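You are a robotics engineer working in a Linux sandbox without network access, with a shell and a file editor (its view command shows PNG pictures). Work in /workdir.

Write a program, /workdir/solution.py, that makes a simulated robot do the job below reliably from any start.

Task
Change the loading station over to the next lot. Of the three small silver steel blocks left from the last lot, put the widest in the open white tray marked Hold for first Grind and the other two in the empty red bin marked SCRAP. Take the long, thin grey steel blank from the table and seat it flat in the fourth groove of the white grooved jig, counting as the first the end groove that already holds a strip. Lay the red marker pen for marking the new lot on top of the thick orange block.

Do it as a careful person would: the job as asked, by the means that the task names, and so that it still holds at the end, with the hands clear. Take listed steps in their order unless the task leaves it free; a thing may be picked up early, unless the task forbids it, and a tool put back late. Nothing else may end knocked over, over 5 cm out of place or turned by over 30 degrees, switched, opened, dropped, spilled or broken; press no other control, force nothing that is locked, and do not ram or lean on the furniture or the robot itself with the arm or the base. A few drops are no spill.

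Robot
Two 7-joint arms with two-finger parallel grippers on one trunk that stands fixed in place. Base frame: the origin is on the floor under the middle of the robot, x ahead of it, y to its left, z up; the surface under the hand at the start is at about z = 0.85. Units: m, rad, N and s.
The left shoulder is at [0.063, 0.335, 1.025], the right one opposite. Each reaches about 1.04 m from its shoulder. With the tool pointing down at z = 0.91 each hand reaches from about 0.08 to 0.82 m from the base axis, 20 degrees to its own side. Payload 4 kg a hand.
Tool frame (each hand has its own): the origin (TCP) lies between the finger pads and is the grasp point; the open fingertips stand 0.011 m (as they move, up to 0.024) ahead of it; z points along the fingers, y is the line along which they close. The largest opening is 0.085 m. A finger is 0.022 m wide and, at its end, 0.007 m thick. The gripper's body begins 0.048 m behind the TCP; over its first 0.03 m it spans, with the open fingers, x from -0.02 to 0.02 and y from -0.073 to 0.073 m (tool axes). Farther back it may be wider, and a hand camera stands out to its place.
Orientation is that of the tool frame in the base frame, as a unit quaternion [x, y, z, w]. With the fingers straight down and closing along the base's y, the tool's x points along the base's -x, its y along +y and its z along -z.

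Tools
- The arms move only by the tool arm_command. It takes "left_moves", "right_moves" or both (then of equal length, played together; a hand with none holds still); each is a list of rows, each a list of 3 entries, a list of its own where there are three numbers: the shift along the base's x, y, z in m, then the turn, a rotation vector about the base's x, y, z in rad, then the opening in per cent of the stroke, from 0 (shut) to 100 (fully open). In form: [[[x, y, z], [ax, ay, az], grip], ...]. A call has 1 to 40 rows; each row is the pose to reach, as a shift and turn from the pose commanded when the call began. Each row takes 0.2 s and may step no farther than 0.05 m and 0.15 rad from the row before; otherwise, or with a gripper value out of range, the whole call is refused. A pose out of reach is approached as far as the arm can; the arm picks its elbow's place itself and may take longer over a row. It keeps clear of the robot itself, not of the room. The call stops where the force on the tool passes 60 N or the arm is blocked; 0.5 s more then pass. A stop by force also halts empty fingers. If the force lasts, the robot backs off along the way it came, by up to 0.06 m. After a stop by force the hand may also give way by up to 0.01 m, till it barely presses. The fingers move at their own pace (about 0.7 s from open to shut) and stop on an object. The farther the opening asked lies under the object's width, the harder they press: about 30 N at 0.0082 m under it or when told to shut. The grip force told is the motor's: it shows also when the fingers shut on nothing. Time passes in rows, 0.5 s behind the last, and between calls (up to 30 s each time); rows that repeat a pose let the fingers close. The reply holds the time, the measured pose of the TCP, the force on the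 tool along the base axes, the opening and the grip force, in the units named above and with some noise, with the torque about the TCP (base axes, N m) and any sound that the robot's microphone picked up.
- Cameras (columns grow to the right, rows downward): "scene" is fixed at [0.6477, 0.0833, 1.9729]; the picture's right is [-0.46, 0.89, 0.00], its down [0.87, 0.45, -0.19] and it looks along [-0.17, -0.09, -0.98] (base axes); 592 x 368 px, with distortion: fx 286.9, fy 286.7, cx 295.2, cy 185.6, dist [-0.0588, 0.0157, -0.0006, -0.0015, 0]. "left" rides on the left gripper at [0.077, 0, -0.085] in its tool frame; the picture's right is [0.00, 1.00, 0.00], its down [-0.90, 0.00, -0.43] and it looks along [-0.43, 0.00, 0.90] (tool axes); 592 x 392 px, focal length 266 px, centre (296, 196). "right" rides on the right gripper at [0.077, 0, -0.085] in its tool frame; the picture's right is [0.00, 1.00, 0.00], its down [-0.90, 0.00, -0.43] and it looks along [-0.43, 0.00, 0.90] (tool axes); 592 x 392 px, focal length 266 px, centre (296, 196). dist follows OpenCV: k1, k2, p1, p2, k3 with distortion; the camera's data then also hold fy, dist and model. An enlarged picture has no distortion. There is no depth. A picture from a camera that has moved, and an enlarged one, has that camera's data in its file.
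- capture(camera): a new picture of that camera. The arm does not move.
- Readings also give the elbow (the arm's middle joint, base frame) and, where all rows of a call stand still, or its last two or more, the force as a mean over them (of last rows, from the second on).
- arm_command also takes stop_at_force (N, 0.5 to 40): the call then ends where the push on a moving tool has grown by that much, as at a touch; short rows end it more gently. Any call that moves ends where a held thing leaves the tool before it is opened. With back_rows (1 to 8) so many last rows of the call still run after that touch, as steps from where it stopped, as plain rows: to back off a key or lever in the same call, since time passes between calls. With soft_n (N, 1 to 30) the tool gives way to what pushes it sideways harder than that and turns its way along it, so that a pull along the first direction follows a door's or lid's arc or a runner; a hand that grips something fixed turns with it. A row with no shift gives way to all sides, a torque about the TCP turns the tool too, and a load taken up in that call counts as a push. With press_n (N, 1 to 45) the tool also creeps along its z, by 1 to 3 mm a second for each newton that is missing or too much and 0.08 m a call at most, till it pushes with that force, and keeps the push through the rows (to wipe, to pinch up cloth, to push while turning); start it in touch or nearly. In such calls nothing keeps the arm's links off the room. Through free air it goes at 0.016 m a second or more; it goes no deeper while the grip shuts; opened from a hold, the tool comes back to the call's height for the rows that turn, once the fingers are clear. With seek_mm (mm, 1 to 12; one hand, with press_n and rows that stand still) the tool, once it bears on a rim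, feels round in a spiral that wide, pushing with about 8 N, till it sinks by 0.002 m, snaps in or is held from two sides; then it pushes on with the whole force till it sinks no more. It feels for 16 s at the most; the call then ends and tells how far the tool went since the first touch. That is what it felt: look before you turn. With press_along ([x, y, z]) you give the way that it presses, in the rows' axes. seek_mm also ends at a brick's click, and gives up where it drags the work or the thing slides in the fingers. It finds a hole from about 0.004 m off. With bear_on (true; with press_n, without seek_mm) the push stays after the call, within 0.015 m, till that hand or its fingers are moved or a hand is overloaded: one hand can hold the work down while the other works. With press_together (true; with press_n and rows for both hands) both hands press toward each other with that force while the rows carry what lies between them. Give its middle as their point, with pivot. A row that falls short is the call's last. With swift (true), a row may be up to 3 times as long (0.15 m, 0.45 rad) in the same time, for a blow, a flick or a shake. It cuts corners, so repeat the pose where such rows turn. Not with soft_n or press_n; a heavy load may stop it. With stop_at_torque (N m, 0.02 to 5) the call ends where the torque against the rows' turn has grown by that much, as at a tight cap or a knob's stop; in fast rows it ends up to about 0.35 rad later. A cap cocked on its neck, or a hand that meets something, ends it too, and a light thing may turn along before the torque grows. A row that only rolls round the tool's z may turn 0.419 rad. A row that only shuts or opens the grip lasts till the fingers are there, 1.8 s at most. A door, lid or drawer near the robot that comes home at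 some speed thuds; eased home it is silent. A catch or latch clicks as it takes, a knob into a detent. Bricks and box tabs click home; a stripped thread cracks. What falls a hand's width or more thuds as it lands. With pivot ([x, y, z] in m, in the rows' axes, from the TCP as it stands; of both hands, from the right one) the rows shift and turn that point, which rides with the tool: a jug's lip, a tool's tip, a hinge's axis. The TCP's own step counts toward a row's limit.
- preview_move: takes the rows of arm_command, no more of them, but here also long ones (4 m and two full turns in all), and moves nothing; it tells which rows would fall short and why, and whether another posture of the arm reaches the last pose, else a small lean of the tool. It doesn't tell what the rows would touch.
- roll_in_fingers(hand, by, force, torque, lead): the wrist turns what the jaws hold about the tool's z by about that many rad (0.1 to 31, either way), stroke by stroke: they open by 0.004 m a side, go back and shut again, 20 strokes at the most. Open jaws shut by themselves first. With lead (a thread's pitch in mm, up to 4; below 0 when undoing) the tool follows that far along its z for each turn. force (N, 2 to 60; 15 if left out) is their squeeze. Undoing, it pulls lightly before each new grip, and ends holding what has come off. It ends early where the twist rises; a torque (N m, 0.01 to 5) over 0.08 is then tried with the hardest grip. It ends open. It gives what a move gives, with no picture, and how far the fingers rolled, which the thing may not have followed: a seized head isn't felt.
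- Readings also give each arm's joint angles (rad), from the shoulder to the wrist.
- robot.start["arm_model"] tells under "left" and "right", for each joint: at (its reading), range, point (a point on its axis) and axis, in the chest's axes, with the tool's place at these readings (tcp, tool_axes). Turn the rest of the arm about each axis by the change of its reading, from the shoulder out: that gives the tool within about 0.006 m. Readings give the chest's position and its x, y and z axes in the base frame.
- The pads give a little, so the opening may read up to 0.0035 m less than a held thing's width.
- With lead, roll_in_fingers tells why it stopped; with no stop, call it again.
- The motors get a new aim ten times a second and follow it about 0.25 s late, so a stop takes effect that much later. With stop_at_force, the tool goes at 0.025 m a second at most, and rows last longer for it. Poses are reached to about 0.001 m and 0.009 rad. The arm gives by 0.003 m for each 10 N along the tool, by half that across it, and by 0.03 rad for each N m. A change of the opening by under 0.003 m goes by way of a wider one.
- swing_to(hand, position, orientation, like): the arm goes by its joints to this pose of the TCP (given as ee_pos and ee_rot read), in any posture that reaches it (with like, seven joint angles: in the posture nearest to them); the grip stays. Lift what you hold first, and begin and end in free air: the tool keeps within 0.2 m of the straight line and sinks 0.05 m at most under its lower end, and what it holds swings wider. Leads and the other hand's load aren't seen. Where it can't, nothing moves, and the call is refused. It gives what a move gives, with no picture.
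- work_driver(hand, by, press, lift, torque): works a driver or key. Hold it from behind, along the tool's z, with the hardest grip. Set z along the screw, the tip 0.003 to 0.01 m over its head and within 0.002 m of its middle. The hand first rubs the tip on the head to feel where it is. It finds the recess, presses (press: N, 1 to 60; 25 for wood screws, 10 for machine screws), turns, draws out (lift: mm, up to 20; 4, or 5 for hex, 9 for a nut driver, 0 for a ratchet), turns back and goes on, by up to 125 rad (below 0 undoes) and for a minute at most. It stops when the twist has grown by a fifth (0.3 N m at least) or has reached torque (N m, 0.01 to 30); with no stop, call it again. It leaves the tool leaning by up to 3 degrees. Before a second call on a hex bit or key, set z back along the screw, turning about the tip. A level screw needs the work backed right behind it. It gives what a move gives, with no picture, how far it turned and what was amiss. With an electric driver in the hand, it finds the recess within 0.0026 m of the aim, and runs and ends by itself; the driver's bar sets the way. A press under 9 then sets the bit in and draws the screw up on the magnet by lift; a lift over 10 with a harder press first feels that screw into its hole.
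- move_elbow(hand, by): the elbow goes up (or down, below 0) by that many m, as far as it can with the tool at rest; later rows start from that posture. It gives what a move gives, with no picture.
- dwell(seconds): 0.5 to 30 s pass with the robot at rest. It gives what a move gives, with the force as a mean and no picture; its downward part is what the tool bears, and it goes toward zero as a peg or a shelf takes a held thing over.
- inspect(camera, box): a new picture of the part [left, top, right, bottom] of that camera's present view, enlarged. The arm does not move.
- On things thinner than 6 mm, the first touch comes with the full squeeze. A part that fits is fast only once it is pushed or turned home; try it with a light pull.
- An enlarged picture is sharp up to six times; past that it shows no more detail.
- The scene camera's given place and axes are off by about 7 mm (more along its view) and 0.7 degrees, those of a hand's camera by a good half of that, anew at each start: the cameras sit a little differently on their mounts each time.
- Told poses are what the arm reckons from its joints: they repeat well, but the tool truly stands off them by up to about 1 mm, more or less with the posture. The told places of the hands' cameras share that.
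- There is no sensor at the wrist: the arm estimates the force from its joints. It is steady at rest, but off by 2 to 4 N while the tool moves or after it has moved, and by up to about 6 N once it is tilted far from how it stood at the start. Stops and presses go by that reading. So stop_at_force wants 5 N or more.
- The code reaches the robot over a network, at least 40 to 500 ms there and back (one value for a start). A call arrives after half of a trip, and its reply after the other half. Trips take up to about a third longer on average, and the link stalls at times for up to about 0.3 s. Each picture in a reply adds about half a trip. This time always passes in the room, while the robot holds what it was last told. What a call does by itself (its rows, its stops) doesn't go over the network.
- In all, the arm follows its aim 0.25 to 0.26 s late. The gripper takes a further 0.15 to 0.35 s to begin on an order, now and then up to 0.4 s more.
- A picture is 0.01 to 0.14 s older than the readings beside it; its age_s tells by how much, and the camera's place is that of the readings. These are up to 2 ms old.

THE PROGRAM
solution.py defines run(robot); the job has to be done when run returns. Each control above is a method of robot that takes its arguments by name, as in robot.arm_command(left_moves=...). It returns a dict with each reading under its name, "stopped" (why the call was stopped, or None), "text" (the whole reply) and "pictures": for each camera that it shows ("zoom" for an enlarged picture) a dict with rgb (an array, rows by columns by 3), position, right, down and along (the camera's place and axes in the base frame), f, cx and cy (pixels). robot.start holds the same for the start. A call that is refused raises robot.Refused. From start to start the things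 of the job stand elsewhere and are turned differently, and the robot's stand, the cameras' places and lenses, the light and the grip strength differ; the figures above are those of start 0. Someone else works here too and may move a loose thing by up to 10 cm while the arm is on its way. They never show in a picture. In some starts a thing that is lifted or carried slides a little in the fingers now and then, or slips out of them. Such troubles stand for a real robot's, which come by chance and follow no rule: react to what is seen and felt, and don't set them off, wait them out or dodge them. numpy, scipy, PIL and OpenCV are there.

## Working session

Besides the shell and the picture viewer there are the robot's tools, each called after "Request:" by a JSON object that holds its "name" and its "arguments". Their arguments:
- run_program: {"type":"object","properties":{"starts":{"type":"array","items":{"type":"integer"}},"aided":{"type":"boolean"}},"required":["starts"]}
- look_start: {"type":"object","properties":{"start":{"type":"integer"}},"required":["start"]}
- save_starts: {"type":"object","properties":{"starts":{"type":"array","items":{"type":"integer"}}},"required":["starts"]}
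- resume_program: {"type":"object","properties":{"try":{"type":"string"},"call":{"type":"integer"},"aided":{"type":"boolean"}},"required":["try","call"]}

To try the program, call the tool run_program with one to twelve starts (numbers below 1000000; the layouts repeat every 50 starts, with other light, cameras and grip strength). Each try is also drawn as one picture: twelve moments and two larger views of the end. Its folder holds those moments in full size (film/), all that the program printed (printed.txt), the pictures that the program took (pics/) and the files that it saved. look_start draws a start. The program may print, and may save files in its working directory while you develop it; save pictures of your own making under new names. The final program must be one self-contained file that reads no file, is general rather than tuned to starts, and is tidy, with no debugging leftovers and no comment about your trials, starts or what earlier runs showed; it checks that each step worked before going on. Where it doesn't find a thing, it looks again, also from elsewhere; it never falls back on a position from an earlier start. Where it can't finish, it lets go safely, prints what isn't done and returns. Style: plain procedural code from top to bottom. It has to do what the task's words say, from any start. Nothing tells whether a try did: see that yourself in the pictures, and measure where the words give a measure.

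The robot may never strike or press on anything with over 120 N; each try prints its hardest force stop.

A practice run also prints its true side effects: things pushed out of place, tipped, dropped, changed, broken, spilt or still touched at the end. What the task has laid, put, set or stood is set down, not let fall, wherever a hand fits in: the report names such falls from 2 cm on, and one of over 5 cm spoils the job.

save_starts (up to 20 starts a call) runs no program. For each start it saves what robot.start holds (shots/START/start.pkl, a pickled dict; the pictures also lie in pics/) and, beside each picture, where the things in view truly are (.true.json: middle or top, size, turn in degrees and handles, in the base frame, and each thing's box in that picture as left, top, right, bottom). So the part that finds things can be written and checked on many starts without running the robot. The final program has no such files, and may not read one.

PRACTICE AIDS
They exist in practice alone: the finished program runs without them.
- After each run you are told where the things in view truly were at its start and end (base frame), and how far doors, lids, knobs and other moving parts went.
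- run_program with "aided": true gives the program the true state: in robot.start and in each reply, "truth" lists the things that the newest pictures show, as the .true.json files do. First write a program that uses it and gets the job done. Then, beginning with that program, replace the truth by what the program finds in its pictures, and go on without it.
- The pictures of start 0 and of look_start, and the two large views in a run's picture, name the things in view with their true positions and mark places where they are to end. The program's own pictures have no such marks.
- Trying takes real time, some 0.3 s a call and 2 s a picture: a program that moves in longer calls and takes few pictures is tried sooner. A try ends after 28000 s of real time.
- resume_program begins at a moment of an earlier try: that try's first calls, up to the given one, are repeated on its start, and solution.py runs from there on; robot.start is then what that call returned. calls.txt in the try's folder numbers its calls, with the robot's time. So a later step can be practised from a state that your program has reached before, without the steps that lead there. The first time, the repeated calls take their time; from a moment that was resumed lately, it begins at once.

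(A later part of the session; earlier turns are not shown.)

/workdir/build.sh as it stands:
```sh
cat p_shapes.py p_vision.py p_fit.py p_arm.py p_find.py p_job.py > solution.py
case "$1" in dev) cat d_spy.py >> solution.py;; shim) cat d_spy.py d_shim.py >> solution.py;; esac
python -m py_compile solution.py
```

```bash
cd /workdir; cat p_job.py
```

```text
# ---------------------------------------------------------------- picking up and setting down
# A load's pose is that of the thing in the level frame of the stance that holds it.

CORNER = 0.011          # half the width of a fingertip
PINCH_LEAN = -0.3       # flat fingertips ride over a thin strip; their corners hold it


def ahead_of(stance, x, y=0.0, z=0.0):
    return stance + np.r_[place([0, 0, stance[3]], [x, y, z]), 0, 0, 0]


def plan_grasp(cell, hand, name, pose, surface):
    """A stance from which the fingers can close on the thing, their opening, and how it will then lie in them."""
    (length, width, _), base, spot = SHAPES[name]["size"], SURFACES[surface], pose
    ways = [(0, length, width, 0.016, 0.006), (0, length, width, 0.008, 0.002)]
    leans, shifts, rise, middle = (0, 0.2, -0.2), (0, 0.006, -0.006), 0.002, 0
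    if name in BLOCKS:
        ways.insert(1, (np.pi / 2, width, length, 0.012, 0.003))
    elif name == "marker":
        shifts = (0, 0.015, -0.015, 0.03, -0.03)
    else:
        leans, shifts, rise, middle = (PINCH_LEAN,), (0, -0.02, 0.02, -0.04), 0, -0.003
        x, y, turn = relative(cell["things"]["jig"], pose)
        if surface == "jig" and abs(turn) < 0.45 and abs(x) < (0.07 if abs(turn) < 0.15 else 0.02):
            # The jig's cross channel leaves room for the fingertips.
            y -= x * np.tan(turn)
            if abs(wrapped(y, 0, PITCH)) + length / 2 * abs(turn) < 0.004:
                base, y = GROOVE_FLOOR, y - wrapped(y, 0, PITCH)
            spot, shifts = place(cell["things"]["jig"], [0, y, 0]), (0,)
    below = [surface] if surface in ("jig", "orange block") else []
    for turn, extent, span, play, least in ways:
        options = [(ahead_of(np.r_[spot[:2], base, yaw, lean * heading(yaw)], middle + shift, 0,
                             rise + CORNER * abs(np.sin(lean))),
                    0.8 * abs(shift) + 0.04 * abs(lean) + 0.2 * (spot[:2] - pose[:2]) @ heading(yaw))
                   for yaw in pose[2] + turn + np.array([0, np.pi]) for shift in shifts for lean in leans]
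        stance = best_stance(cell, hand, options, hand_points(span + play), least, [name, *below])
        if stance is not None:
            load = {"name": name, "span": span, "extent": extent, "hang": stance[2] - base,
                    "pose": np.r_[local(stance[[0, 1, 3]], pose)[0], 0, 0], "lean": stance[4:] @ heading(stance[3])}
            return stance, span + play, load
    return None


def plan_lift(cell, hand, name, pose, surface):
    """The same for a leaning blank, which the fingers take between its lower end and its prop."""
    (length, width, _), slope = SHAPES[name]["size"], pose[3]
    foot = place(pose, [-length / 2, 0, SURFACES[surface]])
    options = []
    for along, turn, tilt in product((0.05, 0.035, 0.02), (0, np.pi), (0, slope / 2, slope)):
        rise = max(along * np.sin(slope) - 0.008, 0.001 + CORNER * abs(np.sin(tilt)))
        point = foot + np.r_[along * np.cos(slope) * heading(pose[2]), rise]
        options.append((np.r_[point, pose[2] + turn, tilt * heading(pose[2])],
                        0.04 * abs(tilt - slope / 2) - 0.2 * along))
    for play, least in ((0.02, 0.006), (0.01, 0.002)):
        stance = best_stance(cell, hand, options, hand_points(width + play), least)
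        if stance is not None:
            uphill = np.sign(np.cos(stance[3] - pose[2]))
            lean = stance[4:] @ heading(stance[3]) - uphill * slope
            middle = uphill * (length / 2 - np.linalg.norm(stance[:3] - foot))
            return stance, width + play, {"name": name, "span": width, "extent": length, "lean": lean,
                                          "hang": CORNER * abs(np.sin(lean)), "pose": np.array([middle, 0, 0])}
    return None


def marker_shift(view, pose, base):
    """How far along its axis the marker lies from the pose, going by its red cap; None if it is not there."""
    along = np.arange(-0.1, 0.1005, 0.001)
    warm = colour_along(view, "warm", place(pose, np.c_[along, 0 * along, 0 * along + base + 0.017]))
    fits = [(np.mean([warm[(along > shift + start) & (along < shift + end)].mean() * sign
                      for start, end, sign in ((0.025, 0.04, 1), (0.004, 0.017, -1), (-0.056, -0.04, -1))]), shift)
            for shift in np.arange(-0.03, 0.0305, 0.001)]
    best = max(fits)[0]
    return np.median([shift for fit, shift in fits if fit > best - 0.01]) if best > 0.2 else None


def slide_out(cell, hand):
    """Draws a load that reaches under the orange block out from under it."""
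    stance, load = cell[hand]["stance"], cell[hand]["load"]
    slab = solids("orange block", cell["things"]["orange block"])
    if clearance([stance], load_points(load), slab)[0] < 0.002:
        options = [(ahead_of(stance, *distance * heading(angle), 0.002), distance)
                   for distance in np.arange(0.01, 0.1, 0.01) for angle in np.arange(8) * np.pi / 4]
        free = best_stance(cell, hand, options, hand_points(cell[hand]["gap"], load), 0.004)
        if free is not None:
            move(cell, hand, free, step=0.005)


def plan_drag(cell, hand, name, pose, surface):
    """Two stances between which shut fingers draw a thing into the open; None if there are none."""
    (length, width, height), points = SHAPES[name]["size"], hand_points(0)
    body = np.array([(x, y, 0) for x in np.linspace(-0.5, 0.5, 15) * length for y in (-width / 2, width / 2)])
    lying, ways = np.r_[pose[:2], SURFACES[surface] + height, pose[2], 0, 0], []
    for distance, angle in product((0.03, 0.05, 0.075), np.arange(12) * np.pi / 6):
        shift = np.r_[distance * heading(pose[2] + angle), 0, 0, 0, 0]
        room = clearance([lying] + path_through([lying, lying + shift], 0.01), body, boxes(cell, [name]))
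        if (room.min() > min(room[0], 0) - 0.001 and room[-1] > 0.008
                and all(lies_within(cell, surface, point) for point in place(pose + shift[:3], body))):
            ways.append((min(room[-1], 0.035) - 0.1 * distance, shift))
    for _, shift in sorted(ways, key=lambda way: -way[0])[:8]:
        options = [(np.r_[ahead_of(lying, part * length, 0, CORNER * abs(tilt))[:3], pose[2] + turn,
                          tilt * unit(shift[:2])], 0.02 * abs(tilt) + 0.03 * abs(part))
                   for part, turn, tilt in product((0, -0.3, 0.3), np.arange(12) * np.pi / 6,
                                                   (0, -0.15, 0.15, -0.3, 0.3, -0.45))]
        stance = best_stance(cell, hand, options, points, 0.002, [name])
        if (stance is not None and best_stance(cell, hand, [(stance + shift, 0)], points, 0.002, [name]) is not None
                and plan_grasp(cell, hand, name, pose + shift[:3], surface)):
            return stance, stance + shift
    return None


def first_plan(plan, cell, hands, *thing):
    """The first of the hands for which there is a plan, and that plan."""
    plans = ((hand, plan(cell, hand, *thing)) for hand in hands)
    return next((option for option in plans if option[1]), None)


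def drag_clear(cell, hand, start, end):
    use(cell, hand)
    cell[hand]["opening"] = 0
    travel(cell, hand, at_height(start, start[2] + 0.028))
    set_fingers(cell, hand, 0)
    if lower(cell, hand, at_height(start, start[2] - 0.006), 0.002) and cell[hand]["stance"][2] < start[2] + 0.004:
        touch = cell[hand]["stance"]
        play(cell, hand, path_through([touch, at_height(end, touch[2])], 0.003), press_n=8)
    cell["last seen"] = cell[hand]["stance"][:2]
    move(cell, hand, ahead_of(cell[hand]["stance"], 0, 0, 0.025), step=0.008)


def take(cell, hands, name, pose, surface):
    """Picks the thing up, or else draws it away from what is in the fingers' way. Tells whether it is held."""
    cell["things"] = {other: at for other, at in cell["things"].items()
                      if other in LARGE or other == name or not near_any(at, [pose], 0.012)}
    leaning = name == "leaning blank"
    grasp = first_plan(plan_lift if leaning else plan_grasp, cell, hands, name, pose, surface)
    if grasp:
        pick_up(cell, grasp[0], *grasp[1], pose, surface)
    else:
        drag = None if leaning else first_plan(plan_drag, cell, hands, name, pose, surface)
        if drag is None:
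            raise RuntimeError("neither hand can get at it")
        drag_clear(cell, drag[0], *drag[1])
    return bool(grasp)


def pick_up(cell, hand, stance, opening, load, pose, surface):
    name = load["name"]
    use(cell, hand)
    cell[hand]["opening"] = opening
    travel(cell, hand, at_height(stance, stance[2] + 0.028))
    set_fingers(cell, hand, opening)
    thin = name == "blank"
    move(cell, hand, at_height(stance, stance[2] + 0.028))
    touched = lower(cell, hand, at_height(stance, stance[2] - 0.006 * thin), 0.002)
    if touched and cell[hand]["stance"][2] > stance[2] + (0.0015 if thin else 0.004):
        raise RuntimeError("a finger came down on something")
    if name == "marker":
        shift = marker_shift(look(cell, hand), pose, SURFACES[surface])
        if shift is None or abs(shift) > 0.012:
            raise RuntimeError("it is not between the fingers")
    if thin:
        load["hang"] += min(cell[hand]["stance"][2] - stance[2], 0) * (surface == "jig")
        play(cell, hand, [at_height(stance, cell[hand]["stance"][2] - 0.0012)])
    if thin and surface == "jig":
        set_fingers(cell, hand, load["span"] + 0.001)
    set_fingers(cell, hand, load["span"] - 0.0055 if "blank" in name else 0)
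    gap = cell[hand]["gap"]
    if not any(low < gap < high for low, high in SHAPES[name]["gaps"]):
        raise RuntimeError("the fingers did not close on it")
    cell[hand]["load"] = {**load, "least gap": gap - 0.003}
    cell["things"].pop(name, None)
    if surface == "table":
        slide_out(cell, hand)
    move(cell, hand, ahead_of(cell[hand]["stance"], 0, 0, 0.025), step=0.008)


def carrying_stance(load, pose, base):
    """The stance at which the load lies level at the pose."""
    yaw = pose[2] - load["pose"][2]
    return np.r_[place([*pose[:2], yaw], [*-load["pose"][:2], 0])[:2], base + load["hang"],
                 yaw, load["lean"] * heading(yaw)]


def set_down(cell, hand, stance, clear, slack):
    """Lowers the load from the clear height till it rests, lets go and draws back."""
    move(cell, hand, at_height(stance, clear))
    touched = clear > stance[2] + 0.015 and lower(cell, hand, at_height(stance, stance[2] + 0.01), 0.005)
    touched = touched or lower(cell, hand, at_height(stance, stance[2] - 0.008), 0.0015)
    if not touched or cell[hand]["stance"][2] > stance[2] + slack:
        raise RuntimeError("it did not come to rest where it should")
    let_go(cell, hand)
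    move(cell, hand, at_height(stance, stance[2] + 0.02), step=0.008)
    move(cell, hand, at_height(stance, max(clear, stance[2] + 0.04)))


def let_go(cell, hand):
    cell[hand]["load"], cell["last seen"] = None, cell[hand]["stance"][:2]
    set_fingers(cell, hand, cell[hand]["gap"] + 0.008)


def put_aside(cell, hand):
    """Lays the load on a free part of the table that both hands reach."""
    load = cell[hand]["load"]
    poses = [np.r_[place(cell["station"], [x, y, 0])[:2], cell["station"][2] + turn] for x in (-0.185, -0.155, -0.09)
             for y in np.arange(-0.1, 0.42, 0.03) for turn in (np.pi / 2, -np.pi / 2)]
    options = [(carrying_stance(load, pose, TABLE), 0.05 * abs(pose[1])) for pose in poses]
    stance = best_stance(cell, hand, options, hand_points(0.05, load), 0.005)
    if stance is None:
        raise RuntimeError("there is no room on the table")
    travel(cell, hand, at_height(stance, stance[2] + 0.03))
    set_down(cell, hand, stance, stance[2] + 0.03, 0.015)
    cell["things"][load["name"].removeprefix("leaning ")] = ahead_of(stance, load["pose"][0])[[0, 1, 3]]


def bring(cell, hand, target, plan, beside=None):
    """Takes the load to just above the place that the plan chooses, and looks whether the target is still there.

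    It looks from the given step beside the place, or else from where the target's near edge is in view.
    Gives the stance for setting down, and the view."""
    for again in (False, True):
        stance, load = plan(cell, hand, target), cell[hand]["load"]
        if stance is None:
            put_aside(cell, hand)
            raise RuntimeError("the hand cannot get at its place")
        above = at_height(stance, TABLE + SHAPES[target]["size"][2] + 0.03 + load["hang"])
        corners = np.vstack([box_corners(box) for box in solids(target, cell["things"][target])])
        x, y = beside or (np.clip(local(stance[[0, 1, 3]], corners)[:, 0].min() + 0.083, -0.06, 0.03), 0)
        options = [(ahead_of(above, part * x, y), -0.02 * part) for part in (1, 0.5, 0)]
        lookout = best_stance(cell, hand, options, hand_points(cell[hand]["gap"], load), 0.01)
        travel(cell, hand, above if lookout is None else lookout)
        view = look(cell, hand)
        if again or still_there(cell, view, target):
            return np.r_[stance[:3], cell[hand]["stance"][3:]], view
        locate(cell, target, cell["things"][target])


# ---------------------------------------------------------------- the three kinds of place

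def put_places(cell):
    """Where the things lie that have been put in their places."""
    return [place(cell["things"][target], [*point, 0]) for target, point in cell["put"]]


def place_within(cell, hand, target):
    """A stance that sets the load on the floor of the bin or the tray, if possible apart from what lies there."""
    load, pose = cell[hand]["load"], cell["things"][target]
    away, options = outward(hand, pose), []
    sideways, askews = ((0.008,), (0, -0.2, 0.2, -0.35, 0.35)) if target == "bin" else ((0.02, 0.04, 0.055), (0,))
    for x, y in product(np.arange(-0.06, 0.07, 0.02), np.r_[0, sideways, np.negative(sideways)]):
        point = place(pose, [x, y, SURFACES[target] + load["hang"]])
        cost = 0.05 * np.hypot(x, y) + 0.03 * near_any(point, put_places(cell), 0.035)
        for quarter, askew, tilt in product(range(4), askews, (0, 0.12, -0.12, 0.24, 0.36, 0.48)):
            yaw = pose[2] + quarter * np.pi / 2 + askew
            tipped = np.linalg.norm(tilt * away - load["lean"] * heading(yaw))
            options.append((np.r_[point, yaw, tilt * away], cost + 0.01 * abs(askew) + 0.02 * tipped))
    return best_stance(cell, hand, options, hand_points(cell[hand]["gap"] + 0.008, {**load, "hang": 0}), 0.004)


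def put_in(cell, hand, target):
    """Sets the load down on the floor of the bin or the tray. Tells whether it is there."""
    stance, _ = bring(cell, hand, target, place_within)
    set_down(cell, hand, stance, TABLE + SHAPES[target]["size"][2] + 0.025, 0.018)
    if not still_there(cell, look(cell, hand), target):
        locate(cell, target, cell["things"][target])
    return lies_within(cell, target, cell["last seen"], 0.015)


def place_in_groove(cell, hand, target):
    """A stance that sets the blank into the fourth groove; None unless it is held near its middle."""
    load = cell[hand]["load"]
    if abs(load["pose"][0]) > 0.028:
        return None
    options = [(carrying_stance(load, cell["things"][target] + [0, 0, turn], GROOVE_FLOOR), 0) for turn in (0, np.pi)]
    return best_stance(cell, hand, options, hand_points(0.02, load), 0, [target, "orange block"])


def refit_jig(cell, view):
    jig, share = fit(view, "jig", cell["things"]["jig"])
    if share < 0.4:
        raise RuntimeError("the jig is not where it was")
    cell["things"]["jig"] = jig


def measure_blank(view, stance, load):
    """How the blank lies in the fingers, going by the half of it that the camera sees."""
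    frame, (length, width, height) = stance[[0, 1, 3]], SHAPES["blank"]["size"]
    levels = [stance[2] - load["hang"] + height] * 2
    near_end = max(load["pose"][0] - length / 2, -0.1)
    (_, y, _, _), turn = max(((opposite_edges(view, frame + [0, 0, turn], levels, 0, (near_end + 0.008, -0.016),
                                              width, 0.002), turn) for turn in np.arange(-0.03, 0.031, 0.002)),
                             key=lambda option: option[0][0])
    step = np.linalg.norm(stance[:3] - view["position"]) / view["f"] / 4
    offsets = np.arange(-0.107, -0.025, step)
    ends = sharpness(view, np.r_[place(frame, [0, y, 0])[:2], frame[2] + turn], levels[0], 1, (-0.005, 0.005), offsets)
    ends *= np.exp(-((offsets - near_end) / 0.02) ** 2)
    x = offsets[ends.argmax()] + length / 2 if ends.max() > 0.01 else load["pose"][0]
    return np.array([x, y + x * turn, turn])


def blank_is_seated(cell, hand):
    """Looks whether the blank lies along the fourth groove and covers no part of its rim."""
    jig = cell["things"]["jig"]
    hand = go_over(cell, [hand, *SIDE], np.r_[jig[:2], GROOVE_FLOOR], 0.1, [jig[2], jig[2] + np.pi]) or hand
    view = look(cell, hand, WIDE)
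    refit_jig(cell, view)
    jig = cell["things"]["jig"]
    pose = across_channel(view, jig)
    if pose is None or abs(local(jig, pose)[1]) > 0.002:
        return False
    edges = trace(view, "jig", jig, TABLE, 0.002)
    shown = edges["points"][abs(misfit(view, jig, edges) - 0.0002) < 0.00075]
    whole, _ = outline(view, "jig", jig, TABLE)
    return (abs(whole[:, 1]) < 0.008).sum() - (abs(shown[:, 1]) < 0.008).sum() < 3


def seat_blank(cell, hand, target):
    """Sets the blank into the fourth groove. Tells whether it lies in it."""
    # Over the plain ridge beside the groove, one picture shows both the jig and how the blank lies in the fingers.
    stance, view = bring(cell, hand, target, place_in_groove, (0.03, PITCH / 2))
    load = cell[hand]["load"]
    load["pose"] = measure_blank(view, cell[hand]["stance"], load)
    for rise in (0.02, 0.015):
        refit_jig(cell, view)
        jig = cell["things"]["jig"]
        stance = carrying_stance(load, np.r_[jig[:2], wrapped(jig[2], stance[3], np.pi)], GROOVE_FLOOR)
        move(cell, hand, at_height(stance, stance[2] + rise), step=0.01)
        view = look(cell, hand) if rise > 0.018 else None
    set_down(cell, hand, stance, stance[2] + 0.015, 0.013)
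    return blank_is_seated(cell, hand)


def place_on_top(cell, hand, target):
    """A stance that lays the marker along the top of the orange block, beside its screws."""
    load, pose = cell[hand]["load"], cell["things"][target]
    options = [(carrying_stance(load, np.r_[place(pose, [x, 0.009, 0])[:2], pose[2] + turn], SURFACES[target]), abs(x))
               for x in (0, -0.012, 0.012, -0.024, 0.024) for turn in (0, np.pi)]
    return best_stance(cell, hand, options, hand_points(0.028, load), 0.002, [target])


def lay_on(cell, hand, target):
    """Lays the marker on the orange block. Tells whether it stays well within its top."""
    stance, _ = bring(cell, hand, target, place_on_top)
    set_down(cell, hand, stance, stance[2] + 0.025, 0.012)
    cell["robot"].dwell(seconds=2)
    match = confirm(cell, [hand, *SIDE], ["marker"], (0, "marker", cell["things"][target]), target)
    return match is not None and lies_within(cell, target, match[2], 0.01)


# ---------------------------------------------------------------- the job

# What is moved, where the search for it begins (from the jig), where it goes and how it is put there.
STEPS = [("put the widest block in the tray", ["block 20"], (0.06, 0.36), "tray", put_in),
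         ("put the second block in the bin", ["block 10", "block 5"], (-0.16, -0.04), "bin", put_in),
         ("put the third block in the bin", ["block 10", "block 5"], (-0.16, -0.04), "bin", put_in),
         ("seat the blank in the fourth groove", ["blank", "leaning blank"], (-0.14, 0.28), "jig", seat_blank),
         ("lay the marker on the orange block", ["marker"], (-0.1, 0.33), "orange block", lay_on)]


def back_off(cell):
    """After a mishap, frees empty fingers, raises a hand that is low and straightens a twisted arm."""
    for hand in SIDE:
        try:
            if not cell[hand]["load"] and cell[hand]["opening"] < cell[hand]["gap"] - 0.002:
                set_fingers(cell, hand, cell[hand]["gap"] + 0.008)
            stance = cell[hand]["stance"]
            if stance[2] < TABLE + 0.13:
                move(cell, hand, at_height(stance, stance[2] + 0.02), step=0.01)
            straighten(cell, hand, 0.9)
        except (RuntimeError, cell["robot"].Refused):
            continue


def do_step(cell, names, start, target, put):
    """Moves one thing to its place, trying again after a mishap. Gives what went wrong last, or None."""
    cell["last seen"] = place(cell["station"], [*start, 0])[:2]
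    surfaces, missed, trouble = ["table"], [], None
    for _ in range(10):
        try:
            if trouble:
                locate(cell, target, cell["things"][target])
            if not holder(cell):
                not_at = put_places(cell) + [pose for pose in missed if near_any(pose, missed, 0.01) > 2]
                goal = cell["things"][target]
                name, pose, surface = find(cell, names, cell["last seen"], surfaces, not_at, [goal])
                cell["last seen"] = pose[:2]
                missed.append(pose)
                if surface == target == "bin":
                    break
                if not take(cell, hands_for(pose, goal), name, pose, surface):
                    continue
            surfaces, missed = SURFACES, []
            if put(cell, holder(cell), target):
                break
            trouble = "it is not in its place"
        except (RuntimeError, cell["robot"].Refused) as error:
            trouble = str(error)
            back_off(cell)
        except LookupError as error:
            return str(error)
    else:
        return trouble or "it could not be picked up"
    cell["put"].append((target, local(cell["things"][target], cell["last seen"])))
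    return None


def free_hand(cell, hand):
    """Gets rid of what the hand still holds: on a free part of the table, or else on what lies below it."""
    try:
        put_aside(cell, hand)
    except (RuntimeError, cell["robot"].Refused):
        if cell[hand]["load"]:
            lower(cell, hand, at_height(cell[hand]["stance"], TABLE - 0.005), 0.004)
            let_go(cell, hand)
        back_off(cell)


def run(robot):
    cell = {"robot": robot, "things": {}, "put": [], "view yaw": 0.0}
    for hand in SIDE:
        cell[hand] = {"opening": STROKE, "load": None, "mount": np.zeros(6), "short of": []}
    note_reply(cell, robot.start)
    steps_left = list(STEPS)
    try:
        survey(cell)
        while steps_left:
            words, *step = steps_left[0]
            trouble = do_step(cell, *step)
            if trouble:
                print(f"Not done: {words} ({trouble}).")
            steps_left.pop(0)
            if holder(cell):
                free_hand(cell, holder(cell))
        for hand in SIDE:
            park(cell, hand)
    except (LookupError, RuntimeError, robot.Refused) as error:
        back_off(cell)
        for words, *_ in steps_left:
            print(f"Not done: {words} ({error}).")
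```

```bash
cd /workdir; cat p_arm.py; cat d_tell.py; ./build.sh dev; cat d_tell.py >> solution.py
```

```text
# ---------------------------------------------------------------- the arms
# A stance is (x, y, z, yaw, tilt toward x, tilt toward y) of the point between the fingertips.
# At yaw 0 the fingers close along y and the camera is on the robot's side.

SIDE = {"right": -1, "left": 1}
TIP = 0.024             # from the TCP to the ends of the fingers
WRIST = 0.334           # from the wrist to the ends of the fingers
REACH = 0.723           # from the shoulder to the wrist
STROKE = 0.085
OVER_THINGS = TABLE + 0.145
FLIP = Rotation.from_euler("y", np.pi)


def heading(angle):
    return np.array([np.cos(angle), np.sin(angle)])


def hand_turn(stances):
    """The turn of the hand's frame: x away from the camera, z up the fingers."""
    stances = np.asarray(stances)
    return (Rotation.from_rotvec(stances[..., [5, 4, 4]] * [1, -1, 0])
            * Rotation.from_rotvec(stances[..., 3:4] * [0, 0, 1]))


def shoulder(hand):
    return np.array([0.063, SIDE[hand] * 0.335, 1.025])


def outward(hand, point):
    return unit(point[:2] - shoulder(hand)[:2])


def wrist_of(hand, stance):
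    """The wrist's place from the shoulder, and the yaw at which the last joint is in the middle of its range."""
    wrist = stance[:3] + hand_turn(stance).apply([0, 0, WRIST]) - shoulder(hand)
    return wrist, np.arctan2(wrist[1], wrist[0]) + SIDE[hand] * np.pi


def note_reply(cell, reply):
    """Keeps the latest readings, with each hand's stance and the gap between its fingers."""
    cell["reply"] = reply
    for hand in SIDE:
        turn = Rotation.from_quat(reply[hand + "_ee_rot"])
        down = turn.apply([0, 0, 1])
        tilt = down[:2] / np.sinc(np.arccos(-down[2].clip(-1)) / np.pi)
        stance = np.r_[reply[hand + "_ee_pos"] + TIP * down, 0, tilt]
        stance[3] = wrapped((hand_turn(stance).inv() * turn * FLIP).as_rotvec()[2],
                            wrist_of(hand, stance)[1] - SIDE[hand] * reply[hand + "_joint angles"][6])
        cell[hand].update(stance=stance, gap=reply[hand + "_finger_gap"])


def grip_order(cell, hand):
    return float(np.clip(100 * cell[hand]["opening"] / STROKE, 0, 100))


def play(cell, hand, stances, **options):
    """One call of the arm, with a row for each stance. Tells why it stopped, if it did."""
    start = cell["reply"][hand + "_ee_pos"]
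    back = Rotation.from_quat(cell["reply"][hand + "_ee_rot"]).inv()
    rows = [[(stance[:3] + hand_turn(stance).apply([0, 0, TIP]) - start).tolist(),
             (hand_turn(stance) * FLIP * back).as_rotvec().tolist(), grip_order(cell, hand)] for stance in stances]
    note_reply(cell, cell["robot"].arm_command(**{hand + "_moves": rows}, **options))
    check_hold(cell, hand)
    return cell["reply"]["stopped"]


def check_hold(cell, hand):
    load = cell[hand]["load"]
    if load and cell[hand]["gap"] < load["least gap"]:
        cell[hand]["load"] = None
        cell["last seen"] = cell[hand]["stance"][:2]
        raise RuntimeError("it slipped out of the fingers")


def set_fingers(cell, hand, opening):
    cell[hand]["opening"] = opening
    rows = [[[0, 0, 0], [0, 0, 0], grip_order(cell, hand)]] * 2
    note_reply(cell, cell["robot"].arm_command(**{hand + "_moves": rows}))


def path_through(corners, step):
    """Stances along straight lines from just after the first corner to the last."""
    path = []
    for start, change in zip(corners, np.diff(corners, axis=0)):
        count = int(max(np.linalg.norm(change[:3]) / step, np.linalg.norm(change[3:]) / 0.125) + 0.98)
        path += [start + change * (k + 1) / count for k in range(count)]
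    return path or corners[-1:]


def at_height(stance, z):
    return np.r_[stance[:2], z, stance[3:]]


def move(cell, hand, *stances, step=0.04):
    """Moves through free air in straight lines, and checks that the hand arrives."""
    path = path_through([cell[hand]["stance"], *stances], step)
    for first in range(0, len(path), 40):
        stopped = play(cell, hand, path[first:first + 40])
        miss = abs(cell[hand]["stance"] - path[:first + 40][-1])
        if stopped or miss[:3].max() > 0.006 or miss[3:].max() > 0.05:
            if not stopped:
                cell[hand]["short of"].append(stances[-1])
            raise RuntimeError(f"the {hand} hand did not get through: {stopped or 'out of reach'}")


def lower(cell, hand, stance, step):
    """Feels its way down to the stance. Tells whether it touched something on the way."""
    path = path_through([cell[hand]["stance"], stance], step)
    return any(play(cell, hand, path[first:first + 40], stop_at_force=6) for first in range(0, len(path), 40))


# ---------------------------------------------------------------- room for the hands

# What is fixed round the jig's first place, in its frame: x from and to, y from and to, height.
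FURNITURE = [(0.16, 0.8, -0.33, -0.195, 0.19), (0.21, 0.8, 0.11, 0.285, 0.19), (0.21, 0.8, 0.59, 0.76, 0.19),
             (0.28, 0.8, -0.09, 0.0, 0.15), (0.08, 0.26, -0.9, -0.285, 0.09), (-0.21, 0.08, -0.7, -0.25, 0.015)]


def box_of(pose, x, y, half_length, half_width, height):
    return np.r_[place(pose, [x, y, 0])[:2], pose[2]], half_length, half_width, TABLE + height


def solids(name, pose):
    """A thing as boxes: (pose, half length, half width, top)."""
    length, width, height = SHAPES[name]["size"]
    if name == "jig":
        return [box_of(pose, 0, -0.0195, 0.099, 0.1525, height)]
    if name in ("bin", "tray"):
        return [wall for side in (-1, 1) for wall in (
            box_of(pose, 0, side * (width / 2 - 0.003), length / 2, 0.003, height),
            box_of(pose, side * (length / 2 - 0.003), 0, 0.003, width / 2, height))]
    return [box_of(pose, 0, 0, length / 2, width / 2, height)]


def boxes(cell, leave_out=()):
    """All that is known to stand on the table."""
    fixed = [box_of(cell["station"], (x0 + x1) / 2, (y0 + y1) / 2, (x1 - x0) / 2, (y1 - y0) / 2, height)
             for x0, x1, y0, y1, height in FURNITURE]
    return fixed + [box for name, pose in cell["things"].items() if name not in leave_out
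                    for box in solids(name, pose)]


def hand_points(gap, load=None):
    """Points on the outside of a gripper and its load, in the hand's frame."""
    finger, knuckle = gap / 2 + 0.0075, 0.062 + 0.13 * gap
    slices = [(-0.011, 0.011, finger, 0), (-0.011, 0.011, finger, 0.034), (-0.02, 0.02, finger + 0.018, 0.044),
              (-0.02, 0.02, (finger + 0.018 + knuckle) / 2, 0.062), (-0.02, 0.02, knuckle, 0.085),
              (-0.095, -0.066, 0.016, 0.108), (-0.038, 0.038, 0.04, 0.125), (-0.07, 0.04, 0.046, 0.168)]
    points = []
    for x0, x1, y, z in slices:
        for along in np.linspace(0, 1, int(max(x1 - x0, 2 * y) / 0.008) + 2):
            points += [(x0 + along * (x1 - x0), side, z) for side in (-y, y)]
            points += [(end, y * (2 * along - 1), z) for end in (x0, x1)]
    return np.vstack([points, load_points(load)]) if load else np.array(points)


def load_points(load, grow=0.0, height=0.0):
    """Points along the sides of a load, in the hand's frame."""
    along = np.linspace(-0.5, 0.5, 15) * (load["extent"] + 2 * grow) + load["pose"][0]
    return Rotation.from_euler("y", load["lean"]).apply(
        [(x, side * (load["span"] / 2 + grow), height - load["hang"]) for x in along for side in (-1, 1)])


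def clearance(stances, points, obstacles):
    """For each stance, the least distance from the gripper's points to the boxes."""
    stances = np.array(stances)
    points = points @ hand_turn(stances).as_matrix().transpose(0, 2, 1) + stances[:, None, :3]
    least = np.full(len(stances), 1.0)
    for pose, length, width, top in obstacles:
        outside = np.dstack([abs(local(pose, points)) - [length, width], points[..., 2] - top])
        distance = np.linalg.norm(np.maximum(outside, 0), axis=2) + np.minimum(outside.max(2), 0)
        least = np.minimum(least, distance.min(1))
    return least


def within_reach(hand, stance):
    """The stance with its yaw in the wrist's range, or None if the arm cannot take it and rise from it."""
    wrist, middle = wrist_of(hand, stance)
    lifted = wrist + [0, 0, max(OVER_THINGS - stance[2], 0)]
    yaw = wrapped(stance[3], middle)
    if np.linalg.norm(wrist) > 0.26 and np.linalg.norm(lifted) < REACH - 0.003 and abs(yaw - middle) < np.radians(166):
        return np.r_[stance[:3], yaw, stance[4:]]
    return None


def best_stance(cell, hand, options, points, least, leave_out=()):
    """Of (stance, cost) options, a cheap one in reach that leaves much room; None if none leaves the least."""
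    options = [(within_reach(hand, stance), cost) for stance, cost in options]
    options = [(stance, cost) for stance, cost in options if stance is not None]
    if not options:
        return None
    stances, costs = np.array([stance for stance, _ in options]), np.array([cost for _, cost in options], float)
    room = clearance(stances, points, boxes(cell, leave_out))
    costs += 0.0005 * abs(stances[:, 3] - cell[hand]["stance"][3]) - np.minimum(room, 0.02) + (room < least)
    for failed in cell[hand]["short of"]:
        costs += 0.1 * (abs(stances - failed) < [0.05, 0.05, 0.2, 0.2, 0.1, 0.1]).all(1)
    return stances[costs.argmin()] if room[costs.argmin()] >= least else None


def raised(hand, stance, z):
    """The stance taken up to the height, and drawn in toward the shoulder as far as the arm then needs."""
    stance = at_height(stance, max(stance[2], z))
    wrist, _ = wrist_of(hand, stance)
    excess = np.linalg.norm(wrist[:2]) - np.sqrt(REACH ** 2 - wrist[2] ** 2)
    return stance - np.r_[max(excess, 0) * unit(wrist[:2]), 0, 0, 0, 0]


def travel(cell, hand, stance):
    """Goes up, round the shoulder at the lowest height that clears everything, and down to the stance."""
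    start, obstacles, centre = cell[hand]["stance"], boxes(cell), shoulder(hand)[:2]
    points = hand_points(max(cell[hand]["gap"], cell[hand]["opening"]), cell[hand]["load"])
    radius, middle, routes = np.linalg.norm([start[:2], stance[:2]] - centre, axis=1).mean(), (start + stance) / 2, []
    for z in np.arange(TABLE + 0.035, TABLE + 0.25, 0.01):
        for distance in (radius, min(radius, 0.45)) if z > OVER_THINGS else (radius,):
            middle[:2] = centre + distance * outward(hand, middle)
            corners = [raised(hand, corner, height) for corner, height in (
                (start, min(z, OVER_THINGS)), (start, z), (middle, z), (stance, z), (stance, min(z, OVER_THINGS)))]
            room = clearance(corners + path_through(corners, 0.015), points, obstacles).min()
            routes.append((round(min(room, 0.018), 3), corners))
        if max(room for room, _ in routes) >= 0.018:
            break
    move(cell, hand, *max(routes, key=lambda route: route[0])[1], stance)


def straighten(cell, hand, most):
    """Where the elbow has wandered farther round than the most, swings the arm back upright, high in free air."""
    side, away = SIDE[hand], outward(hand, cell[hand]["stance"])
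    for bearing in (float(np.clip(side * np.arctan2(away[1], away[0]), -0.4, 0.8)), 0.8, 0.0):
        if abs(cell["reply"][hand + "_joint angles"][2]) <= most:
            return
        point = shoulder(hand)[:2] + 0.38 * heading(side * bearing)
        travel(cell, hand, np.r_[point, TABLE + 0.25, side * (bearing + np.pi), 0, 0])
        try:
            note_reply(cell, cell["robot"].swing_to(hand=hand, position=cell["reply"][hand + "_ee_pos"],
                                                    orientation=cell["reply"][hand + "_ee_rot"],
                                                    like=[-bearing, 0.2, 0, 1.4, 0, 1.55, 0]))
        except cell["robot"].Refused:
            continue
        check_hold(cell, hand)


def park(cell, hand):
    """Takes the hand out to its own side."""
    side = SIDE[hand]
    straighten(cell, hand, 1.2)
    stance = np.array([0.38, side * 0.65, 1.06, side * np.clip(side * cell[hand]["stance"][3], 1.5, 5), 0, 0])
    if abs(cell[hand]["stance"] - stance)[:3].max() > 0.02:
        travel(cell, hand, stance)


def use(cell, hand):
    """Makes way for this hand, and gets it ready."""
    park(cell, "left" if hand == "right" else "right")
    if not cell[hand]["load"]:
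        straighten(cell, hand, 2.0)

_ds=do_step
def do_step(cell,names,*a):
    r=_ds(cell,names,*a); say('   STEP',names,'TROUBLE '+r if r else 'done'); return r
_take=take
def take(cell,hands,name,pose,surface):
    t=TRUE.get(name.replace('leaning ',''))
    say('   TAKE',name,surface,pose.round(3),'true',None if t is None else t.round(3)); return _take(cell,hands,name,pose,surface)
```

Request:
{"name": "run_program", "arguments": {"starts": [38,35,88,85], "aided": true}}

```text
start 38: the program ran to its end; ended at 446 s after 177 calls; force stops 0; side effects: none; picture: runs/043_start38/film.png
truly, at the start (base frame, m): gauge block middle [0.403, -0.178, 0.854], turned 20.0 degrees; scrap bin middle [0.71, -0.211, 0.907], turned 0.0 degrees; gauge block middle [0.415, -0.24, 0.854], turned 107.0 degrees; gauge block middle [0.608, 0.267, 0.854], turned -122.0 degrees; parts tray middle [0.824, 0.282, 0.876], turned -90.0 degrees; steel blank middle [0.538, 0.127, 0.851], turned -174.0 degrees; fourth jig groove top [0.536, -0.136, 0.9], turned -90.0 degrees; marker pen middle [0.414, 0.213, 0.859], turned 155.0 degrees; stop block middle [0.559, 0.041, 0.875], turned -90.0 degrees; loading jig middle [0.536, -0.156, 0.878], turned -90.0 degrees; ground strip middle [0.536, -0.03, 0.902], turned 0.0 degrees
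truly, at the end (base frame, m): gauge block middle [0.717, -0.252, 0.858], turned 0.0 degrees; scrap bin middle [0.711, -0.211, 0.907], turned 0.0 degrees; gauge block middle [0.723, -0.212, 0.859], turned 89.0 degrees; gauge block middle [0.825, 0.284, 0.858], turned 1.0 degrees; parts tray middle [0.824, 0.282, 0.876], turned -90.0 degrees; steel blank middle [0.537, -0.135, 0.902], turned 180.0 degrees; fourth jig groove top [0.536, -0.136, 0.9], turned -90.0 degrees; marker pen middle [0.561, 0.052, 0.909], turned -180.0 degrees; stop block middle [0.559, 0.041, 0.875], turned -90.0 degrees; acrylic frame middle [0.468, -0.612, 0.854], turned -92.0 degrees; microfibre cloth middle [0.491, 0.619, 0.853], its own corners [[0.317, 0.78, 0.853], [0.332, 0.456, 0.854], [0.655, 0.465, 0.853], [0.64, 0.788, 0.855]], 100% lying open; plastic guide middle [0.47, -0.545, 0.86], turned -92.0 degrees; plastic spacer middle [0.466, -0.492, 0.86], turned -91.0 degrees; plastic spacer middle [0.456, -0.484, 0.862], turned -95.0 degrees; plastic spacer middle [0.457, -0.484, 0.86], turned -91.0 degrees; plastic spacer middle [0.465, -0.477, 0.86], turned -91.0 degrees
truly, parts that move: line two start button slides from 0 (shut) to 4 (open) mm: -0 at the start, -0 to -0 on the way, -0 at the end; line two direction switch turns from -45 (shut) to 45 (open) degrees: 0 at the start, 0 to 0 on the way, 0 at the end

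start 35: the program ran to its end; ended at 1112 s after 359 calls; force stops 0; side effects: none; picture: runs/043_start35/film.png
truly, at the start (base frame, m): gauge block middle [0.41, -0.2, 0.854], turned 55.0 degrees; scrap bin middle [0.71, -0.261, 0.907], turned 0.0 degrees; gauge block middle [0.391, -0.333, 0.854], turned 121.0 degrees; gauge block middle [0.609, 0.161, 0.854], turned 32.0 degrees; parts tray middle [0.788, 0.224, 0.876], turned -121.0 degrees; steel blank middle [0.314, -0.022, 0.851], turned 98.0 degrees; fourth jig groove top [0.536, -0.186, 0.9], turned -90.0 degrees; marker pen middle [0.531, 0.145, 0.859], turned 67.0 degrees; stop block middle [0.559, -0.009, 0.875], turned -90.0 degrees; loading jig middle [0.536, -0.205, 0.878], turned -90.0 degrees; ground strip middle [0.536, -0.079, 0.902], turned 0.0 degrees; plastic guide middle [0.47, -0.493, 0.86], turned -91.0 degrees; plastic spacer middle [0.458, -0.511, 0.86], turned -91.0 degrees; plastic spacer middle [0.468, -0.519, 0.862], turned -94.0 degrees; plastic spacer middle [0.46, -0.519, 0.86], turned -91.0 degrees
truly, at the end (base frame, m): gauge block middle [0.409, -0.199, 0.852], turned 55.0 degrees; scrap bin middle [0.71, -0.261, 0.907], turned 0.0 degrees; gauge block middle [0.706, -0.262, 0.858], turned 1.0 degrees; gauge block middle [0.78, 0.228, 0.858], turned 148.0 degrees; parts tray middle [0.788, 0.224, 0.876], turned -121.0 degrees; steel blank middle [0.536, -0.187, 0.902], turned -179.0 degrees; fourth jig groove top [0.536, -0.186, 0.9], turned -90.0 degrees; marker pen middle [0.56, -0.002, 0.909], turned 1.0 degrees; stop block middle [0.559, -0.009, 0.875], turned -90.0 degrees; acrylic frame middle [0.468, -0.662, 0.854], turned -92.0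 degrees; plastic guide middle [0.47, -0.595, 0.86], turned -92.0 degrees; plastic spacer middle [0.456, -0.534, 0.862], turned -94.0 degrees; plastic spacer middle [0.466, -0.542, 0.86], turned -91.0 degrees; plastic spacer middle [0.457, -0.534, 0.86], turned -91.0 degrees; microfibre cloth middle [0.491, 0.569, 0.853], its own corners [[0.317, 0.73, 0.853], [0.332, 0.406, 0.854], [0.655, 0.415, 0.853], [0.64, 0.738, 0.855]], 100% lying open; plastic spacer middle [0.465, -0.527, 0.86], turned -91.0 degrees
truly, parts that move: line two start button slides from 0 (shut) to 4 (open) mm: -0 at the start, -0 to -0 on the way, -0 at the end; line two direction switch turns from -45 (shut) to 45 (open) degrees: 0 at the start, 0 to 0 on the way, 0 at the end
Not done: put the third block in the bin (found no block).

start 88: the program ran to its end; ended at 472 s after 172 calls; force stops 0; side effects: none; picture: runs/043_start88/film.png
truly, at the start (base frame, m): gauge block middle [0.403, -0.178, 0.854], turned 20.0 degrees; scrap bin middle [0.71, -0.211, 0.907], turned 0.0 degrees; gauge block middle [0.415, -0.24, 0.854], turned 107.0 degrees; gauge block middle [0.608, 0.267, 0.854], turned -122.0 degrees; parts tray middle [0.824, 0.282, 0.876], turned -90.0 degrees; steel blank middle [0.538, 0.127, 0.851], turned -174.0 degrees; fourth jig groove top [0.536, -0.136, 0.9], turned -90.0 degrees; marker pen middle [0.414, 0.213, 0.859], turned 155.0 degrees; stop block middle [0.559, 0.041, 0.875], turned -90.0 degrees; ground strip middle [0.536, -0.03, 0.902], turned 0.0 degrees; loading jig middle [0.536, -0.156, 0.878], turned -90.0 degrees
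truly, at the end (base frame, m): gauge block middle [0.716, -0.253, 0.858], turned -1.0 degrees; scrap bin middle [0.71, -0.211, 0.907], turned 0.0 degrees; gauge block middle [0.723, -0.213, 0.859], turned 89.0 degrees; gauge block middle [0.824, 0.282, 0.858], turned -1.0 degrees; parts tray middle [0.824, 0.282, 0.876], turned -90.0 degrees; steel blank middle [0.537, -0.136, 0.902], turned -179.0 degrees; fourth jig groove top [0.536, -0.136, 0.9], turned -90.0 degrees; marker pen middle [0.559, 0.051, 0.909], turned -180.0 degrees; stop block middle [0.559, 0.041, 0.875], turned -90.0 degrees; acrylic frame middle [0.468, -0.612, 0.854], turned -92.0 degrees; microfibre cloth middle [0.491, 0.619, 0.853], its own corners [[0.317, 0.78, 0.853], [0.332, 0.456, 0.854], [0.655, 0.465, 0.853], [0.64, 0.788, 0.855]], 100% lying open; plastic guide middle [0.47, -0.545, 0.86], turned -92.0 degrees; plastic spacer middle [0.466, -0.492, 0.86], turned -91.0 degrees; plastic spacer middle [0.456, -0.484, 0.862], turned -95.0 degrees; plastic spacer middle [0.457, -0.484, 0.86], turned -91.0 degrees; plastic spacer middle [0.465, -0.477, 0.86], turned -91.0 degrees
truly, parts that move: line two start button slides from 0 (shut) to 4 (open) mm: -0 at the start, -0 to -0 on the way, -0 at the end; line two direction switch turns from -45 (shut) to 45 (open) degrees: 0 at the start, 0 to 0 on the way, 0 at the end

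start 85: the program ran to its end; ended at 1611 s after 511 calls; force stops 0; side effects: none; picture: runs/043_start85/film.png
truly, at the start (base frame, m): gauge block middle [0.41, -0.2, 0.854], turned 55.0 degrees; scrap bin middle [0.71, -0.261, 0.907], turned 0.0 degrees; gauge block middle [0.391, -0.333, 0.854], turned 121.0 degrees; gauge block middle [0.609, 0.161, 0.854], turned 32.0 degrees; parts tray middle [0.788, 0.224, 0.876], turned -121.0 degrees; steel blank middle [0.314, -0.022, 0.851], turned 98.0 degrees; fourth jig groove top [0.536, -0.186, 0.9], turned -90.0 degrees; marker pen middle [0.531, 0.145, 0.859], turned 67.0 degrees; stop block middle [0.559, -0.009, 0.875], turned -90.0 degrees; ground strip middle [0.536, -0.08, 0.902], turned 0.0 degrees; loading jig middle [0.536, -0.206, 0.878], turned -90.0 degrees
truly, at the end (base frame, m): gauge block middle [0.412, -0.202, 0.852], turned 55.0 degrees; scrap bin middle [0.71, -0.261, 0.907], turned 0.0 degrees; gauge block middle [0.711, -0.301, 0.858], turned -1.0 degrees; gauge block middle [0.785, 0.227, 0.858], turned 149.0 degrees; parts tray middle [0.788, 0.224, 0.876], turned -121.0 degrees; steel blank middle [0.537, -0.186, 0.902], turned -179.0 degrees; fourth jig groove top [0.536, -0.186, 0.9], turned -90.0 degrees; marker pen middle [0.557, -0.001, 0.909], turned -1.0 degrees; stop block middle [0.559, -0.009, 0.875], turned -90.0 degrees; acrylic frame middle [0.468, -0.662, 0.854], turned -92.0 degrees; plastic guide middle [0.47, -0.595, 0.86], turned -92.0 degrees; plastic spacer middle [0.456, -0.534, 0.862], turned -95.0 degrees; plastic spacer middle [0.466, -0.542, 0.86], turned -91.0 degrees; plastic spacer middle [0.457, -0.534, 0.86], turned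 -91.0 degrees; microfibre cloth middle [0.491, 0.569, 0.853], its own corners [[0.317, 0.73, 0.853], [0.332, 0.406, 0.854], [0.655, 0.415, 0.853], [0.64, 0.738, 0.855]], 100% lying open; plastic spacer middle [0.465, -0.527, 0.86], turned -91.0 degrees
truly, parts that move: line two start button slides from 0 (shut) to 4 (open) mm: -0 at the start, -0 to -0 on the way, -0 at the end; line two direction switch turns from -45 (shut) to 45 (open) degrees: 0 at the start, 0 to 0 on the way, 0 at the end
Not done: put the third block in the bin (found no block).
```

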